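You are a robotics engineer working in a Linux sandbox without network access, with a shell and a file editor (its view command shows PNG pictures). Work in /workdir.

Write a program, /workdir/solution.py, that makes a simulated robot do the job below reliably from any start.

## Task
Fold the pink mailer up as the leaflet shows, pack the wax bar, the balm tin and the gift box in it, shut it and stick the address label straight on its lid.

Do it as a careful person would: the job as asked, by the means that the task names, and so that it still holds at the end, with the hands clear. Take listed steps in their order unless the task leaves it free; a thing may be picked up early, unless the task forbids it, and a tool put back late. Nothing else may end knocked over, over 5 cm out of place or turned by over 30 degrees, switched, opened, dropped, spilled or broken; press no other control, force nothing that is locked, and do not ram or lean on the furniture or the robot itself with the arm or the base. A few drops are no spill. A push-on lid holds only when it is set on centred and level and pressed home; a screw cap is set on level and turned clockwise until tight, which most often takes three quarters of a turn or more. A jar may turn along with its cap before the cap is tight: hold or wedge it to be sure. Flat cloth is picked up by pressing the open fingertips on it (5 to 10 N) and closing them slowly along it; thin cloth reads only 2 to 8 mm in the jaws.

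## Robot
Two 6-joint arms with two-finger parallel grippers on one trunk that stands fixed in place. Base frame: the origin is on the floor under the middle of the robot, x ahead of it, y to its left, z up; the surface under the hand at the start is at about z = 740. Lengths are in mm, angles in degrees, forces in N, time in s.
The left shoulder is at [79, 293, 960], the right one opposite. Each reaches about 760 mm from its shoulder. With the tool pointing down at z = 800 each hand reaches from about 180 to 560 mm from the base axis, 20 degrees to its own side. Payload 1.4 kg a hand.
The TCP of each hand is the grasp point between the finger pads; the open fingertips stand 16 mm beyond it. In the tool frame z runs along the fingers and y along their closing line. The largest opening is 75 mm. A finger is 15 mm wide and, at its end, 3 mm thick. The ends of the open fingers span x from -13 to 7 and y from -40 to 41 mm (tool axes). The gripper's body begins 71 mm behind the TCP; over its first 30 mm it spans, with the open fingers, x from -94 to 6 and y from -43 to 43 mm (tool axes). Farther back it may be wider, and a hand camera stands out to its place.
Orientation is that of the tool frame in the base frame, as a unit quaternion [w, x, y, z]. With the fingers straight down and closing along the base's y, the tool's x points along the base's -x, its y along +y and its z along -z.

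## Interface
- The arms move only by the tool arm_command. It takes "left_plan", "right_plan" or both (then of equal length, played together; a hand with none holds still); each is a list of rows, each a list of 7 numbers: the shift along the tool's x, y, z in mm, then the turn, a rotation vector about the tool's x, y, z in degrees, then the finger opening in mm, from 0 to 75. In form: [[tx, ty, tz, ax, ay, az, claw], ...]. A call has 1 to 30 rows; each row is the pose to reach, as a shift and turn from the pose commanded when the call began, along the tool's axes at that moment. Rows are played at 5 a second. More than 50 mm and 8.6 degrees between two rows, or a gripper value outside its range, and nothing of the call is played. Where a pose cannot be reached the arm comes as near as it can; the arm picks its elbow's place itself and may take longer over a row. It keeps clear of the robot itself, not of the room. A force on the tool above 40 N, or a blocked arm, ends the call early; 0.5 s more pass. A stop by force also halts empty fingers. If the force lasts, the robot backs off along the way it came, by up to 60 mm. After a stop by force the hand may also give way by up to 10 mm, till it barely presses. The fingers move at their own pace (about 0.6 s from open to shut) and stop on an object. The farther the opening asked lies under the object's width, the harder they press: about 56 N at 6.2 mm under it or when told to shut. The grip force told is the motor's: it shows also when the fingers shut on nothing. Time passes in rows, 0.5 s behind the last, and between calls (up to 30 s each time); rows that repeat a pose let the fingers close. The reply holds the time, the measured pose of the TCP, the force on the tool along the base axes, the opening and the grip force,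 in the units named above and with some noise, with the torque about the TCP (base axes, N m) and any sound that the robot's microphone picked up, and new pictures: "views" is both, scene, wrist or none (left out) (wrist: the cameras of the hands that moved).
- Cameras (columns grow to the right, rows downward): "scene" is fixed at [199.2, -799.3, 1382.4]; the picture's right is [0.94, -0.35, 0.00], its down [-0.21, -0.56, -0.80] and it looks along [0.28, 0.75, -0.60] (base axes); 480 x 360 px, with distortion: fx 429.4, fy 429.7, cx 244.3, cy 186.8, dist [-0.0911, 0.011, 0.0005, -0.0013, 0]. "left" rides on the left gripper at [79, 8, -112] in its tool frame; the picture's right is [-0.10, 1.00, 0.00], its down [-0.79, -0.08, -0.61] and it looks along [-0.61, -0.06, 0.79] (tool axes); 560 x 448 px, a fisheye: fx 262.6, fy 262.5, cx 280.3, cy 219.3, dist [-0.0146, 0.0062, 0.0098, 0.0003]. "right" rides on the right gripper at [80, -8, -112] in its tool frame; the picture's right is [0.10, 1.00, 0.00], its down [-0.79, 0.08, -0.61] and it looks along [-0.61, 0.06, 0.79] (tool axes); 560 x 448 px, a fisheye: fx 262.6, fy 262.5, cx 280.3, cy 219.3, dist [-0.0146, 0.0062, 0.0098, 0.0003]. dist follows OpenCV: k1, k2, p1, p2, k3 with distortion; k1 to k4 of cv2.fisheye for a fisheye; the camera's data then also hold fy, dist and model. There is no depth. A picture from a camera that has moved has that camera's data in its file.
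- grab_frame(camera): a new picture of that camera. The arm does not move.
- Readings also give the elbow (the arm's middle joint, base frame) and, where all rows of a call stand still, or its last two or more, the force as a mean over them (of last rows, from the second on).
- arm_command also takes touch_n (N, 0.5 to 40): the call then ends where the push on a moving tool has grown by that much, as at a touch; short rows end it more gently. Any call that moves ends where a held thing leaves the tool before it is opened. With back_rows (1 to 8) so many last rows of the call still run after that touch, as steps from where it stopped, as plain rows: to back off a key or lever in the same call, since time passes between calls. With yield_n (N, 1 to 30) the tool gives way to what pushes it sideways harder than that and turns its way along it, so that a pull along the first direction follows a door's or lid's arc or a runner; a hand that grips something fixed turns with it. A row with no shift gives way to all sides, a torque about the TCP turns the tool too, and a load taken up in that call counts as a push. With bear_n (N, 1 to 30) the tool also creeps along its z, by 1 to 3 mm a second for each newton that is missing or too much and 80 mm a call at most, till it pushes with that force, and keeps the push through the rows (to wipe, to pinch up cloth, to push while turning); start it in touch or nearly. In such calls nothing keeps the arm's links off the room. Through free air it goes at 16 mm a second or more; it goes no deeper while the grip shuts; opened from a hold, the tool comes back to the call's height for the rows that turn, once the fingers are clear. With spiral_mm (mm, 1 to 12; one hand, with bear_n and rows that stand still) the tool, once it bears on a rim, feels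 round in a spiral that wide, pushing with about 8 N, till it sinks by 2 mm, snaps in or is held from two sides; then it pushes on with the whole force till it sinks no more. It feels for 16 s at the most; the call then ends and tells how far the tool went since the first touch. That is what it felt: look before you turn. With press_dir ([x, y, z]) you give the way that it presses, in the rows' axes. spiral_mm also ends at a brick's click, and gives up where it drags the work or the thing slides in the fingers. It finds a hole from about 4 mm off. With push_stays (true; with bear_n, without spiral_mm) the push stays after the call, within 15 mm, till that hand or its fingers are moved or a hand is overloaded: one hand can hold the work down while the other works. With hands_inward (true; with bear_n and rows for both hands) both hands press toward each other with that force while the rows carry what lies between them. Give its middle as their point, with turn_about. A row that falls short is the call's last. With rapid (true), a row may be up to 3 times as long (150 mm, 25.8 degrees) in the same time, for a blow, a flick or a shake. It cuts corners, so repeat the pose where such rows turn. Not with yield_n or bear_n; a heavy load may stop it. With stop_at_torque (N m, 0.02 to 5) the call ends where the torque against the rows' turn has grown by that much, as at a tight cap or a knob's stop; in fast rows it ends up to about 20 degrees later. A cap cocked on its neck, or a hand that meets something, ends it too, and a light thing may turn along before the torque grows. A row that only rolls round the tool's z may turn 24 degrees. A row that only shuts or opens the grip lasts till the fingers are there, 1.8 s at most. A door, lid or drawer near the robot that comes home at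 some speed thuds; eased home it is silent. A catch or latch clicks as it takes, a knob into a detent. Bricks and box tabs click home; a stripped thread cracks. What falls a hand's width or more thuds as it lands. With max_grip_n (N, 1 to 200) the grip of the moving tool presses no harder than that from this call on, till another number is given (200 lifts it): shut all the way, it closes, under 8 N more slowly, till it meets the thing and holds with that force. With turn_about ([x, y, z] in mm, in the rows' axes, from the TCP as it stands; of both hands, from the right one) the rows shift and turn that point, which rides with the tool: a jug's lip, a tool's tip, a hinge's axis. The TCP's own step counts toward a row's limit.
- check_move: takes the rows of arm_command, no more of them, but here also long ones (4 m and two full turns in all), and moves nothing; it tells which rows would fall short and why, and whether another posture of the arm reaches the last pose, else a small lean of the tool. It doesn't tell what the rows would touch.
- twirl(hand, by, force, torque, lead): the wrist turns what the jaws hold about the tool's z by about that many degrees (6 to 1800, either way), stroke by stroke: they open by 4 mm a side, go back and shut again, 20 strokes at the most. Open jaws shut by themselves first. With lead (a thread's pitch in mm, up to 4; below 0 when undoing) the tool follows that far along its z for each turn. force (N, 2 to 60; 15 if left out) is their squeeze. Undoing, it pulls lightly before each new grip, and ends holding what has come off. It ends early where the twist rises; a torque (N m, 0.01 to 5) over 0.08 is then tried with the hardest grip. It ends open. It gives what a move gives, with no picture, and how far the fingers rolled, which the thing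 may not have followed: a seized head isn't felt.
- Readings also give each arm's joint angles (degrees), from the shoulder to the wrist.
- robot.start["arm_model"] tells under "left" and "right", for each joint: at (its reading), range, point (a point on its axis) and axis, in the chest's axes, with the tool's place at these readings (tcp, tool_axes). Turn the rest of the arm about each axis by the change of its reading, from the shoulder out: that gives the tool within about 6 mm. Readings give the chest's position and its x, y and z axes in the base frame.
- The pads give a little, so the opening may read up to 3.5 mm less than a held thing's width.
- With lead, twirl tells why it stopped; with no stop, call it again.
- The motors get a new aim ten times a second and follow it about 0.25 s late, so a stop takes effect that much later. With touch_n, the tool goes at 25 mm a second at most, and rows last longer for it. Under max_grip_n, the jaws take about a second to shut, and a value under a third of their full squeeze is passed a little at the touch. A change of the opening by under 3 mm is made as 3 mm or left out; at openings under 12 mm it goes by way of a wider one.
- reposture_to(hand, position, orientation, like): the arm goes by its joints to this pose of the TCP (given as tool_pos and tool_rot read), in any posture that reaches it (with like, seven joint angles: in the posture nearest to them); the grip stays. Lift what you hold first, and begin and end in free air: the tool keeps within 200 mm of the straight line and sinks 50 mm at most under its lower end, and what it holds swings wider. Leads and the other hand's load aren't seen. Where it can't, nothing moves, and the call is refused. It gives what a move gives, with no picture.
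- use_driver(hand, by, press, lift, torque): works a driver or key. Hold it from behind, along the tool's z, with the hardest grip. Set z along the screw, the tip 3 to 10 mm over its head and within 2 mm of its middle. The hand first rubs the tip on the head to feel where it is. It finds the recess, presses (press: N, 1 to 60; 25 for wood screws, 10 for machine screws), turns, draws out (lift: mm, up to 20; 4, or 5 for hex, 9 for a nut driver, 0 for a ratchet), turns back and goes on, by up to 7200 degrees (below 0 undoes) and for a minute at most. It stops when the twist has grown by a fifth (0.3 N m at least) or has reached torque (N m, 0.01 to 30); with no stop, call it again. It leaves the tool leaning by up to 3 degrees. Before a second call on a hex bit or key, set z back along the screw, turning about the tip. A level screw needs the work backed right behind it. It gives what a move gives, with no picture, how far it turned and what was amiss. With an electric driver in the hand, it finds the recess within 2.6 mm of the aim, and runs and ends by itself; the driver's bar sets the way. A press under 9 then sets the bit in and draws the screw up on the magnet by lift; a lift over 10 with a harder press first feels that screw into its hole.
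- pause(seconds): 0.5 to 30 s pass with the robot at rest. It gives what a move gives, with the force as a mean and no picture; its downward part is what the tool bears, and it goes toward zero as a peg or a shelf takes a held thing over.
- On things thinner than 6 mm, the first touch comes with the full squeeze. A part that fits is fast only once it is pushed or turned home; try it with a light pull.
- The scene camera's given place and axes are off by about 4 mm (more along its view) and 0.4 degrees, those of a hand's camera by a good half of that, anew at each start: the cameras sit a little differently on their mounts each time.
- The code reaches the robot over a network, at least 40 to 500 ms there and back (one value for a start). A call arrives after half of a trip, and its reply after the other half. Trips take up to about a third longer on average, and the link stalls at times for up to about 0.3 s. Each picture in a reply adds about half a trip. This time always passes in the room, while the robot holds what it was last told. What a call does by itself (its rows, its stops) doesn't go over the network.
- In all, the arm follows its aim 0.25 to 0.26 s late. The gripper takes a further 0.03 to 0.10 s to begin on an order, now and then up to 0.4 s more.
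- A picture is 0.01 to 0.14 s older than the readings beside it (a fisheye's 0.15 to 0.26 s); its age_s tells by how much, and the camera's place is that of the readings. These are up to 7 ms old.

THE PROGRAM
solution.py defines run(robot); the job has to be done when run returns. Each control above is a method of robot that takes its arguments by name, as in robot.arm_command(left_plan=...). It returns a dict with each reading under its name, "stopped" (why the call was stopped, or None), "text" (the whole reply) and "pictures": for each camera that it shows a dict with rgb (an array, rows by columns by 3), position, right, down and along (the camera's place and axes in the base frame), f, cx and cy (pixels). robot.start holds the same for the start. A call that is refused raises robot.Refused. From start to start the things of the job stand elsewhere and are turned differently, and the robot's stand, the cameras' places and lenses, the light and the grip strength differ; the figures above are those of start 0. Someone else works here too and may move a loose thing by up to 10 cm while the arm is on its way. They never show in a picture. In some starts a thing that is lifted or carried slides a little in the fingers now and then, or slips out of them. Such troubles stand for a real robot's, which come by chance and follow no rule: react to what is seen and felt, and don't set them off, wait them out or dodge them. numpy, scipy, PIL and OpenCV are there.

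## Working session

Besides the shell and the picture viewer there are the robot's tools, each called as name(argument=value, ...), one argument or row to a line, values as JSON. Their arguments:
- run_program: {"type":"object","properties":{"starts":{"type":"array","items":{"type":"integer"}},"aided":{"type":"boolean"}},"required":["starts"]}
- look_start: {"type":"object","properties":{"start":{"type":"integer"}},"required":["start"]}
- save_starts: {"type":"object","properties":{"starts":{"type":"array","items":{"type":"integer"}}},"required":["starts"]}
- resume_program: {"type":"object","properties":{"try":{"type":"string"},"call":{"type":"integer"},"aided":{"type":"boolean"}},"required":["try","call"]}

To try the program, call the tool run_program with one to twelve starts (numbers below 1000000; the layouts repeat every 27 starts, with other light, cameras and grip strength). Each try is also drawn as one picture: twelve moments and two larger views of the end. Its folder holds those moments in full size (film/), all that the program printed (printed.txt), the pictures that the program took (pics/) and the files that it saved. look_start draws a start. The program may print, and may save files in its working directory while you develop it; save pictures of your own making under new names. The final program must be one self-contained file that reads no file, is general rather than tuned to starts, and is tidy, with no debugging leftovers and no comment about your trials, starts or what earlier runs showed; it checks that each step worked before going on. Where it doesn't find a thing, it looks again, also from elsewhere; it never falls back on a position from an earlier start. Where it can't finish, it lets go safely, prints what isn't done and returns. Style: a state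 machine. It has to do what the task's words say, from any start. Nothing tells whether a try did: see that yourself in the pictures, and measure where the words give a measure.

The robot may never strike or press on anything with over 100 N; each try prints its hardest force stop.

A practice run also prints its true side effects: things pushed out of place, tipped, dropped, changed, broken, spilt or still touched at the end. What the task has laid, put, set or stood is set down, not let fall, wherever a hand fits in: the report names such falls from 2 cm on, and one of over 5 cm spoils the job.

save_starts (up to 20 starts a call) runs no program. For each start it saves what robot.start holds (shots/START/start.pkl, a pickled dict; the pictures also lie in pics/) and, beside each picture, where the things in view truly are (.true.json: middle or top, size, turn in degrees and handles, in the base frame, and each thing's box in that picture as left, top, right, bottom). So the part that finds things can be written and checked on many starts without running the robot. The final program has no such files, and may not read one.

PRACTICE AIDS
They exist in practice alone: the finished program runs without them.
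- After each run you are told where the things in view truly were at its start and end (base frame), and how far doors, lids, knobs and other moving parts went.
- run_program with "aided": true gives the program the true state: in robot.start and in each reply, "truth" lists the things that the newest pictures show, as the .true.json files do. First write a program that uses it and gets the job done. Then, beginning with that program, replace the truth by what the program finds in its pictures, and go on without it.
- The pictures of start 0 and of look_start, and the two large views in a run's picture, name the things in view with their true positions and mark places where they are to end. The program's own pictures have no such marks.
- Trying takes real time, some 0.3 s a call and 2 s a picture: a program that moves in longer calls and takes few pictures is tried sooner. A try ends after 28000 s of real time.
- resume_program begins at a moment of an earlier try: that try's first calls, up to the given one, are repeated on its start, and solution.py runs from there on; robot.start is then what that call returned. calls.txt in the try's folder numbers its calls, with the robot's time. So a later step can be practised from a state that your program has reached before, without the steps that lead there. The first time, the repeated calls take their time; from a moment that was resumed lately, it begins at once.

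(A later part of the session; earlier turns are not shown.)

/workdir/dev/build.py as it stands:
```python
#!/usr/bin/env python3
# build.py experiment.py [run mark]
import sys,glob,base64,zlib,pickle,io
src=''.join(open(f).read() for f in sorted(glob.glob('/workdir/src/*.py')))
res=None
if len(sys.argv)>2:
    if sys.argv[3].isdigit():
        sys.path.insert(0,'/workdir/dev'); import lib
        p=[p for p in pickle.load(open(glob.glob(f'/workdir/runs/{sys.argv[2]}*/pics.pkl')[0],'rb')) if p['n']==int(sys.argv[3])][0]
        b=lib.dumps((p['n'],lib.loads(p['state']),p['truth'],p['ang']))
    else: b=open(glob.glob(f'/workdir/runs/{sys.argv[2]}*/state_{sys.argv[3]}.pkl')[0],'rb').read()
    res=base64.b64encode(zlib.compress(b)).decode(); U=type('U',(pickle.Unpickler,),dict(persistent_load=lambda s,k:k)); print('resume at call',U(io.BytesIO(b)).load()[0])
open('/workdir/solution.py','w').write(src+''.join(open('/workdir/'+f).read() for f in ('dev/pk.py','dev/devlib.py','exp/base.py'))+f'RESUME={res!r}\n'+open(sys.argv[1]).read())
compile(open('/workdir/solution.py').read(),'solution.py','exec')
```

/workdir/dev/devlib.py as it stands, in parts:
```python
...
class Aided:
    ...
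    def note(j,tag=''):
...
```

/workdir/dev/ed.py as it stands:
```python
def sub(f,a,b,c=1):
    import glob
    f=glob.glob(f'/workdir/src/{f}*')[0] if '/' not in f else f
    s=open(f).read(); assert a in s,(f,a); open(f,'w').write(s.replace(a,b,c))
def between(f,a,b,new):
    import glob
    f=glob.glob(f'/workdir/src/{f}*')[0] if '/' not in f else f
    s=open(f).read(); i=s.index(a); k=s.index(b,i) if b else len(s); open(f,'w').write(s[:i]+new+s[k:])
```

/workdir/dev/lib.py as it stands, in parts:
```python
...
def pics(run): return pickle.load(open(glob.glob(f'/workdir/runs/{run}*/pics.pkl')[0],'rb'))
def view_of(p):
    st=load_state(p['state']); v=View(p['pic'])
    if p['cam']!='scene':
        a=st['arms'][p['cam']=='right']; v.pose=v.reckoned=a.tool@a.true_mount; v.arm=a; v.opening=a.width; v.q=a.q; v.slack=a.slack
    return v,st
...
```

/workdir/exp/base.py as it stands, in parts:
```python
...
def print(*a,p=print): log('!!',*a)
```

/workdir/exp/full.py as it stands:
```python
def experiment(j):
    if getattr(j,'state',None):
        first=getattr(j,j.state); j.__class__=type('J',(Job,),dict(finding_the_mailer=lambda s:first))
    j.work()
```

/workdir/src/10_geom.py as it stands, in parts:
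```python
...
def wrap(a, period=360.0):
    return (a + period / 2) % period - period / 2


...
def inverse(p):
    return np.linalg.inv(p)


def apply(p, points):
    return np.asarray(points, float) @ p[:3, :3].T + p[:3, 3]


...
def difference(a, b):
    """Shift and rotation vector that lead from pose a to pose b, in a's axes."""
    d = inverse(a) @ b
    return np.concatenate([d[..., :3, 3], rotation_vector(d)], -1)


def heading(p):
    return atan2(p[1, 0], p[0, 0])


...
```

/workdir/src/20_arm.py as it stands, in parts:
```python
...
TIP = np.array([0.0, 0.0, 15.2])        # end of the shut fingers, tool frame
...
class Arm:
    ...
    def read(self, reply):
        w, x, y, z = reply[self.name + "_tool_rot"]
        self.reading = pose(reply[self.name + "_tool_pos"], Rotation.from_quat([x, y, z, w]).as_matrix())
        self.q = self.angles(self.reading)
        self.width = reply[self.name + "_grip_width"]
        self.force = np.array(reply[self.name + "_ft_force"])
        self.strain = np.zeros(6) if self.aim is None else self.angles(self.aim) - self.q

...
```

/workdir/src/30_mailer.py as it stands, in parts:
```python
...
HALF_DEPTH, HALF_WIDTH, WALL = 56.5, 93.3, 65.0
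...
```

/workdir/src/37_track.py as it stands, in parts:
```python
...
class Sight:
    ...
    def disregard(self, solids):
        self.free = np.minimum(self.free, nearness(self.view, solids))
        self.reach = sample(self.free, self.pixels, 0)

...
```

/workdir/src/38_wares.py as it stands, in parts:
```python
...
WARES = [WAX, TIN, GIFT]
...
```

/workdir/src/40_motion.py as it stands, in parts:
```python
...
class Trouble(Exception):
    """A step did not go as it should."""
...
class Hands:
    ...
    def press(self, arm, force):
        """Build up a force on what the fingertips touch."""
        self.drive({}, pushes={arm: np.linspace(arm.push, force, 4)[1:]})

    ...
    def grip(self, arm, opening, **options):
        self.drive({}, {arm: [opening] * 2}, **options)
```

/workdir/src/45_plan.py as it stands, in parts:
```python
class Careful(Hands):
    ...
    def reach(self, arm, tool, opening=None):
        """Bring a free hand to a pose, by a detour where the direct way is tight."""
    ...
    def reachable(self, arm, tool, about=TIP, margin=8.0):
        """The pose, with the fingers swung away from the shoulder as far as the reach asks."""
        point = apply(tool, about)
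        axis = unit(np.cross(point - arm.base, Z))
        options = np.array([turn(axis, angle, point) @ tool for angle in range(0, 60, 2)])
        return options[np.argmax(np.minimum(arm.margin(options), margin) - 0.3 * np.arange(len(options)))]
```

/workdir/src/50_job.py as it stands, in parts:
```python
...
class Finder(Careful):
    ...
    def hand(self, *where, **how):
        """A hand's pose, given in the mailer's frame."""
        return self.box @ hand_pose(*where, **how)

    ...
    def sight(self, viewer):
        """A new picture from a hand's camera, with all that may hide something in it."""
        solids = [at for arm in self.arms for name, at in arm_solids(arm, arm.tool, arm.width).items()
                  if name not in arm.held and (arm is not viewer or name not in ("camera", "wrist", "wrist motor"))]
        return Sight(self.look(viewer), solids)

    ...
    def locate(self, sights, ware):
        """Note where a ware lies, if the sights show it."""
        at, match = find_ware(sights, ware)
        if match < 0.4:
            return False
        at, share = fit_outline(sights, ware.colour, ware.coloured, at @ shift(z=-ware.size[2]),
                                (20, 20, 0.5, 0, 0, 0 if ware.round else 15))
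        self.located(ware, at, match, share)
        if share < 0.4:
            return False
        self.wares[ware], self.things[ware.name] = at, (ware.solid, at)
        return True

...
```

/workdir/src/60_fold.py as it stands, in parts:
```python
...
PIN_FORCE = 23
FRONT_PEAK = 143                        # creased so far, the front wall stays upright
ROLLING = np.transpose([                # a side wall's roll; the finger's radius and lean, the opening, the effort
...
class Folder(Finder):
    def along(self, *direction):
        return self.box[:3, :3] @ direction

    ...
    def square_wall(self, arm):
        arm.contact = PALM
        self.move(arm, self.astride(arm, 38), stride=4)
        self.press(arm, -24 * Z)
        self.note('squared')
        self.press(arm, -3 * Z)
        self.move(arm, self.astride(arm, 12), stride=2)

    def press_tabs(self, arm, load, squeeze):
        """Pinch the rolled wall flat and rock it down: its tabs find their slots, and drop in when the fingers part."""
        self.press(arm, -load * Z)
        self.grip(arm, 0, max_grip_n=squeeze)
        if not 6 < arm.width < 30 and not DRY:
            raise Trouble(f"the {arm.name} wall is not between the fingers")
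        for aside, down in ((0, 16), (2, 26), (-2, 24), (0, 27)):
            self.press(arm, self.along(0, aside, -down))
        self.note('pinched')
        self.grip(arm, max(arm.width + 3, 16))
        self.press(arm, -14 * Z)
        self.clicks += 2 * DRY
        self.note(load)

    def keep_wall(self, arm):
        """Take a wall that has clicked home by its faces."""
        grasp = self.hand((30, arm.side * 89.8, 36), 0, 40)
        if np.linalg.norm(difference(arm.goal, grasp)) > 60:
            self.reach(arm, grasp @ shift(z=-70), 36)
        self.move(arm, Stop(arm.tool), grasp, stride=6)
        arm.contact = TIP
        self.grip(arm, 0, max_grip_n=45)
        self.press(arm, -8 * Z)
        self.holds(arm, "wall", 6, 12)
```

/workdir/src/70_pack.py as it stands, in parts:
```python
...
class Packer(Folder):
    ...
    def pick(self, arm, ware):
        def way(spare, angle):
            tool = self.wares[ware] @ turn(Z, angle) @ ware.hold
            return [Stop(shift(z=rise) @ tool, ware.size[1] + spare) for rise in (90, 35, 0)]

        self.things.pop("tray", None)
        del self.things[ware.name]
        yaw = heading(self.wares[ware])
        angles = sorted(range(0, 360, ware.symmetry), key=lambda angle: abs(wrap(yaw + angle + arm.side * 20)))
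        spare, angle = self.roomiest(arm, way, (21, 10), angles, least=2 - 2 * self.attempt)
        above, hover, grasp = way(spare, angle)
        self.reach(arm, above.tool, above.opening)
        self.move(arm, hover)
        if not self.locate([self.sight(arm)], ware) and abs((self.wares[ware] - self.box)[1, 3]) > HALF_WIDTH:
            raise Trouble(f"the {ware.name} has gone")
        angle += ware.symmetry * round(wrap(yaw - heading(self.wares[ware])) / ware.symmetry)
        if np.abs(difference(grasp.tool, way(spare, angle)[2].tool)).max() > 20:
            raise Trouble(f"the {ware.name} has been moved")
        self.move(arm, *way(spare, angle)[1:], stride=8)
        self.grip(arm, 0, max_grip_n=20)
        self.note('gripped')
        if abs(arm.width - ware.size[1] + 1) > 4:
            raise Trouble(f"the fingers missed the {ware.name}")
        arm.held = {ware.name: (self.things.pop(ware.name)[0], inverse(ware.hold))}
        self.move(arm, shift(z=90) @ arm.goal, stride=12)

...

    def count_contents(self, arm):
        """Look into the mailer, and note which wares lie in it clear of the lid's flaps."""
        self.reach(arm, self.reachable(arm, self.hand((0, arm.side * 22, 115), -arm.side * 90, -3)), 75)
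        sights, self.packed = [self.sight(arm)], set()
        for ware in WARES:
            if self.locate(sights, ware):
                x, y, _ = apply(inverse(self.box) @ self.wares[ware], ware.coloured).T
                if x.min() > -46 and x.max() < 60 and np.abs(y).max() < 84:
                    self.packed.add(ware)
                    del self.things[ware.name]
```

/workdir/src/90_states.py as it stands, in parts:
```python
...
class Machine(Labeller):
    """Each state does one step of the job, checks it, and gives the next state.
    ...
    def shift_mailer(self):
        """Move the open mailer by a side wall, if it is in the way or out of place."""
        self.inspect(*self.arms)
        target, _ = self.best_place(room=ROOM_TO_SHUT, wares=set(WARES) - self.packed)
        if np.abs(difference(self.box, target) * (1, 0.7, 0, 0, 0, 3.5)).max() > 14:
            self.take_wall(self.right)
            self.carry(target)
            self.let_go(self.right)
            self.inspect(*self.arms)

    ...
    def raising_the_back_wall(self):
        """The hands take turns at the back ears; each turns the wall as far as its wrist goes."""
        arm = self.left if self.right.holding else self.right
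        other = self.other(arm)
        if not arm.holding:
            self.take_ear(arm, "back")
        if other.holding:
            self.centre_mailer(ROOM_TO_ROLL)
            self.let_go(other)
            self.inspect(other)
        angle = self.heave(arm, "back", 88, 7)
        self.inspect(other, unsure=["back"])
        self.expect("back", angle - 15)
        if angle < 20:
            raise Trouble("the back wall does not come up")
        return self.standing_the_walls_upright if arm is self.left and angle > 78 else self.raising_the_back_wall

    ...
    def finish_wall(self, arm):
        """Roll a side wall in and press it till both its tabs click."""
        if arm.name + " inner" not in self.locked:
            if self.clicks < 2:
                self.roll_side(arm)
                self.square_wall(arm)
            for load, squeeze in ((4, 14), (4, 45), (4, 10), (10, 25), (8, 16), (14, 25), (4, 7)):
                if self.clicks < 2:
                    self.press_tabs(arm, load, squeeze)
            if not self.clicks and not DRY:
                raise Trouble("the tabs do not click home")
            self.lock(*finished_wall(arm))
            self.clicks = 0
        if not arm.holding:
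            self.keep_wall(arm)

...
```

```bash
cd /workdir && python3 - <<'E'
exec(open('dev/ed.py').read())
between('60','    def press_tabs(','    def keep_wall','''    def pinch_wall(self, arm, load, squeeze):
        """Pinch the rolled wall flat and rock it down, so that its tabs find their slots."""
        self.press(arm, -load * Z)
        self.grip(arm, 0, max_grip_n=squeeze)
        if not 6 < arm.width < 30 and not DRY:
            raise Trouble(f"the {arm.name} wall is not between the fingers")
        for aside, down in ((0, 16), (2, 25), (-2, 23), (0, 26)):
            self.press(arm, self.along(0, aside, -down))
        self.note('pinched')
        self.clicks += 2 * DRY

    def press_tabs(self, arm):
        """Pinch the wall in various ways till both tabs click; they drop home when the fingers part."""
        for load, squeeze in ((4, 45), (4, 10), (10, 25), (6, 14), (14, 30)) * 2:
            if self.clicks < 2:
                self.pinch_wall(arm, load, squeeze)
            self.grip(arm, max(arm.width + 3, 16))
            self.press(arm, -18 * Z)
            self.note(load)
            if self.clicks >= 2:
                return

''')
between('90','                self.square_wall(arm)\n','            if not self.clicks and','''                self.square_wall(arm)
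                self.press_tabs(arm)
''')
sub('60','FRONT_PEAK = 143 ','FRONT_PEAK = 146 ')
sub('90','arm is self.left and angle > 78','arm is self.left and angle > 86')
between('70','    def count_contents(','','''    def in_mailer(self, ware):
        return (np.abs(difference(self.box, self.wares[ware])[:2]) < (HALF_DEPTH, HALF_WIDTH)).all()

    def count_contents(self, arm):
        """Look into the mailer, and note which wares lie in it clear of the lid's flaps."""
        self.reach(arm, self.reachable(arm, self.hand((0, arm.side * 22, 115), -arm.side * 90, -3)), 75)
        sight, self.packed = self.sight(arm), set()
        for ware in sorted(WARES, key=lambda ware: -arm.side * ware.place[1]):
            if self.locate([sight], ware) and self.in_mailer(ware):
                sight.disregard([self.things.pop(ware.name)])
                if apply(inverse(self.box) @ self.wares[ware], ware.coloured)[:, 0].min() > -47:
                    self.packed.add(ware)
''')
sub('70','''        yaw = heading(self.wares[ware])
        angles = sorted(range(0, 360, ware.symmetry), key=lambda angle: abs(wrap(yaw + angle + arm.side * 20)))
''','''        yaw, handy = heading(self.wares[ware]), heading(self.box) + ware.yaw if self.in_mailer(ware) else -arm.side * 20
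        angles = sorted(range(0, 360, ware.symmetry), key=lambda angle: abs(wrap(yaw + angle - handy)))
        angles = angles[:1] if self.in_mailer(ware) else angles
''')
sub('70','and abs((self.wares[ware] - self.box)[1, 3]) > HALF_WIDTH:','and not self.in_mailer(ware):')
sub('90','wares=set(WARES) - self.packed)','wares=[ware for ware in set(WARES) - self.packed if not self.in_mailer(ware)])')
E
grep -n -A4 "^def steps\|^def difference" src/10_geom.py
cat > dev/t77.py <<'E'
exec(open('dev/lib.py').read())
for d in sorted(x for a in sys.argv[1:] for x in glob.glob(f'runs/{a}*')):
    run=d[5:]
    for p in pics(run):
        if p['cam']!='left' or not p['state']: continue
        v,st=view_of(p)
        if 'back' not in st['locked'] or np.abs(apply(inverse(st['box'])@v.arm.tool,TIP)-(0,22,115)).max()>8 or v.arm.width<70: continue
        j=Machine.__new__(Machine); j.__dict__.update(st); j.left,j.right=j.arms; j.reach=lambda *a:0; j.look=lambda a:v; out=[]
        def located(w,at,m,sh): out.append(f"{w.name[:3]} {m:.2f} {sh:.2f} {(apply(at,(0,0,9))-apply(j.gauge,p['truth'][w.name]['centre']))[:2]}")
        j.located=located; j.count_contents(j.left)
        if len(out)>2: print(run,p['n'],len(j.packed),*out)
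E
python3 dev/t77.py 120 117_start1[045]
```

```text
81:def difference(a, b):
82-    """Shift and rotation vector that lead from pose a to pose b, in a's axes."""
83-    d = inverse(a) @ b
84-    return np.concatenate([d[..., :3, 3], rotation_vector(d)], -1)
85-
--
95:def steps(first, last, size):
96-    """Evenly spaced values after first, up to and with last."""
97-    count = max(1, int(np.ceil(abs(last - first) / size)))
98-    return np.linspace(first, last, count + 1)[1:]
99-
117_start10 382 3 bal 0.77 1.00 [-0.9 -1.7] wax 0.81 0.61 [-1.7 -2.6] gif 0.96 0.63 [-0.8 -3.1]
117_start14 423 3 bal 0.79 1.00 [ 1.7 -3. ] wax 0.98 0.71 [ 1.  -3.7] gif 0.96 0.63 [ 1.3 -4.4]
117_start14 428 3 bal 0.79 1.00 [ 1.3 -3.1] wax 0.99 0.59 [ 1.7 -3.8] gif 0.96 0.63 [ 0.9 -4.6]
117_start15 387 3 bal 0.74 1.00 [ 0.6 -0.9] wax 0.90 0.70 [-0.7 -1.9] gif 0.88 0.61 [ 0.7 -1.1]
120_start10 414 3 bal 0.78 1.00 [ 0.8 -2.3] wax 0.82 0.46 [-3.1 -2.9] gif 0.89 0.63 [ 0.3 -2.5]
120_start12 370 3 bal 0.80 1.00 [ 0.1 -0.8] wax 0.94 0.71 [-0.8 -1.3] gif 0.92 0.63 [-0.8 -2. ]
120_start13 376 3 bal 0.80 1.00 [-0.2 -1.3] wax 0.99 0.67 [-0.2 -0.8] gif 0.89 0.63 [ 0.2 -2.7]
120_start16 385 2 bal 0.78 1.00 [ 1.2 -1.7] wax 0.96 0.71 [ 0.2 -2.7] gif 0.48 0.40 [-478.9 -202.1]
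120_start16 410 3 bal 0.82 1.00 [-0.1 -1.3] wax 0.90 0.67 [-0.9 -1.1] gif 0.98 0.63 [-0.2 -4. ]
120_start18 421 3 bal 0.78 1.00 [-0.4 -2.6] wax 0.92 0.70 [-1.4 -2.3] gif 0.97 0.63 [-0.2 -3.9]
120_start8 382 3 bal 0.85 1.00 [ 1.4 -2.5] wax 0.99 0.56 [ 3.8 -2.3] gif 0.95 0.63 [ 1.2 -4.6]
120_start8 404 3 bal 0.83 1.00 [ 0.3 -1.9] wax 0.98 0.64 [ 0.5 -1.6] gif 0.98 0.63 [-0.5 -3.6]
120_start8 436 3 bal 0.85 1.00 [ 1.9 -2.4] wax 0.96 0.70 [ 1.1 -2.4] gif 0.97 0.63 [ 2.2 -2.9]
```

```bash
cd /workdir && cat runs/117*/log.txt runs/120*/log.txt | grep -E "^ +at (wax|balm|gift) +\([-0-9]+,[0-9]{3},[0-9]\) [0-9]" | awk '{print $2,$4,$5}' | sort -k1,1 -k2,2n | awk '{c[$1]++; if(c[$1]<4) printf "%s ; ", $0; if($3<m[$1]||!m[$1]) m[$1]=$3} END{for(k in m) print k,c[k],m[k]}'; cat src/85_label.py
```

```text
balm 0.84 1.0 ; balm 0.85 1.0 ; balm 0.85 1.0 ; gift 0.46 0.23 ; gift 0.48 0.4 ; gift 0.93 1.0 ; wax 0.51 0.26 ; wax 0.52 0.19 ; wax 0.6 0.27 ; balm 32 0.88
wax 41 0.19
gift 36 0.23


# ---------------------------------------------------------------- the label

LABEL_PLACE = shift(4, -22, 65.5)       # in the mailer's frame
HANGING_LABEL = block((-45, 47), (-33, 33), (-16, 2))


class Labeller(Closer):

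    def turn_mailer(self, angle):
        """Turn the shut mailer to the left, with a finger against each of two opposite corners."""
        def stop(arm, turned, spare, z):
            return self.box @ turn(Z, turned) @ hand_pose((arm.side * (HALF_DEPTH + spare), arm.side * 68, z), -arm.side * 90, 30)

        for arm in self.arms:
            self.reach(arm, stop(arm, 0, 20, 95), 0)
        rows = (0, 20, 45), (0, 7, 45), (angle, 6, 45), (angle, 20, 45), (angle, 20, 95)
        self.together({arm: [stop(arm, *row) for row in rows] for arm in self.arms}, stride=6, twist=2)
        self.box = self.box @ turn(Z, angle)

    def laying(self, held, angle, rise=0.0, back=0.0, opening=None):
        """The stop of a hand that holds the label slanting over its place, the far end down."""
        label = shift(-back, 0, rise) @ turn(Y, angle, LABEL_HALF * X) @ turn(Y, max(30 - angle, 0), -30 * X)
        return Stop(self.box @ LABEL_PLACE @ label @ inverse(held), opening, angles={"lid": 90, "front": 90, "tuck": 90})

    def take_label(self, arm, least):
        """Pinch the end that overhangs the feeder, and peel the label off."""
        def grasp(roll, askew):
            return turn(Z, askew) @ turn(X, roll) @ hand_pose((0, 0, 0), 0, 90)

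        def peeling(askew, roll):
            return [Stop(self.label @ shift(x, 0, z) @ turn(Y, 45) @ grasp(roll, askew), opening) for x, z, opening in
                    ((-75, 25, 30), (-50, 0, 30), (-26, 0, 30), (-26, 10, 30), (-26, 10, 0), (-10, 55, 0), (-10, 95, 0))]

        def way(askew, roll):
            held = inverse(shift(-30) @ grasp(roll, askew))
            return peeling(askew, roll) + [self.laying(held, 36, 30), self.laying(held, 6, 8, 35, 10)]

        del self.things["label"]
        askew, roll = self.roomiest(arm, way, (0, -10, 10, -20, 20), (-90, 90), least=least)
        self.reach(arm, peeling(askew, roll)[0].tool, 30)
        if not self.locate_label(self.sight(arm), self.label):
            raise Trouble("the label has been moved")
        del self.things["label"]
        stops = peeling(askew, roll)
        self.move(arm, *stops[1:4], stride=5)
        self.note('under')
        self.grip(arm, 0, max_grip_n=25)
        self.note('gripped')
        self.move(arm, *stops[5:], stride=3)
        arm.held = {"label": (HANGING_LABEL, inverse(shift(-30) @ grasp(roll, askew)))}

    def on_label(self, arm, x, y, z, force=0.0):
        return Stop(self.box @ LABEL_PLACE @ hand_pose((x, y, z), -arm.side * 90, 35, 0, HEEL), None, -force * Z, {"lid": 90})

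    def lay_label(self, arm):
        """Lay the label down, and hold it with the other hand while the finger slips out from under it."""
        helper, held = self.other(arm), arm.held["label"][1]
        self.reach(helper, self.hand((35, helper.side * 105, 125), -helper.side * 90, 50), 75)
        self.reach(arm, self.laying(held, 36, 30).tool)
        self.track()
        expected = arm.tool @ held @ turn(Y, 6, -15 * X)
        at, share = fit_outline([self.sight(helper)], paper, LABEL_CORNERS, expected, (8, 8, 1, 1, 3, 8))
        self.located(None, at, difference(expected, at), share)
        if share < 0.3:
            raise Slipped("the label is not in the hand")
        x, y, *_, yaw = difference(expected, at)
        held = held @ on_table(x, y, yaw, 0)
        self.move(arm, *[self.laying(held, angle) for angle in (36, 30, 22, 14, 6)], stride=3)
        self.note('laid')
        arm.held = {}
        self.reach(helper, self.on_label(helper, 25, 0, 30).tool, 0)
        self.move(helper, *[self.on_label(helper, 25, 0, 0, force) for force in (0, 3, 6, 9)], stride=5)
        self.move(arm, self.laying(held, 6, 3, 0, 10))
        self.move(arm, self.laying(held, 6, 8, 35), self.laying(held, 30, 20, 55), stride=4)
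        self.note('out')
        self.reach(arm, self.lookout(arm))

    def smooth_label(self, arm):
        if arm.opening > 0:
            self.reach(arm, self.on_label(arm, 25, 0, 30).tool, 0)
        for y, x in itertools.product((0, 18, -18), (28, -2, -32)):
            self.move(arm, Stop(arm.goal), shift(z=12) @ arm.goal, self.on_label(arm, x, y, 12),
                      *[self.on_label(arm, x, y, 0, force) for force in (0, 3, 6, 9, 9)], stride=6)
        self.unpin(arm, rise=60)

    def label_on_lid(self):
        """The label's offset from its place on the lid, or None where it is not seen there."""
        place = self.box @ LABEL_PLACE
        at, share = fit_outline([*map(self.sight, self.arms)], paper, LABEL_CORNERS, place, (15, 15, 1, 0, 0, 15))
        self.located(None, at, difference(place, at), share)
        return difference(place, at) if share > 0.3 else None
```

```bash
cd /workdir && python3 - <<'E'
exec(open('dev/ed.py').read())
between('70','        sight, self.packed = self.sight(arm), set()','','''        sight, self.packed = self.sight(arm), set()
        for ware in WARES:
            if self.locate([sight], ware) and self.in_mailer(ware):
                del self.things[ware.name]
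                if apply(inverse(self.box) @ self.wares[ware], ware.coloured)[:, 0].min() > -47:
                    self.packed.add(ware)
''')
sub('50','if match < 0.4:','if match < 0.56:')
sub('50','''        if share < 0.4:
            return False''','''        if share < 0.55:
            return False''')
E
python3 dev/build.py exp/full.py
```

```text
(no output)
```

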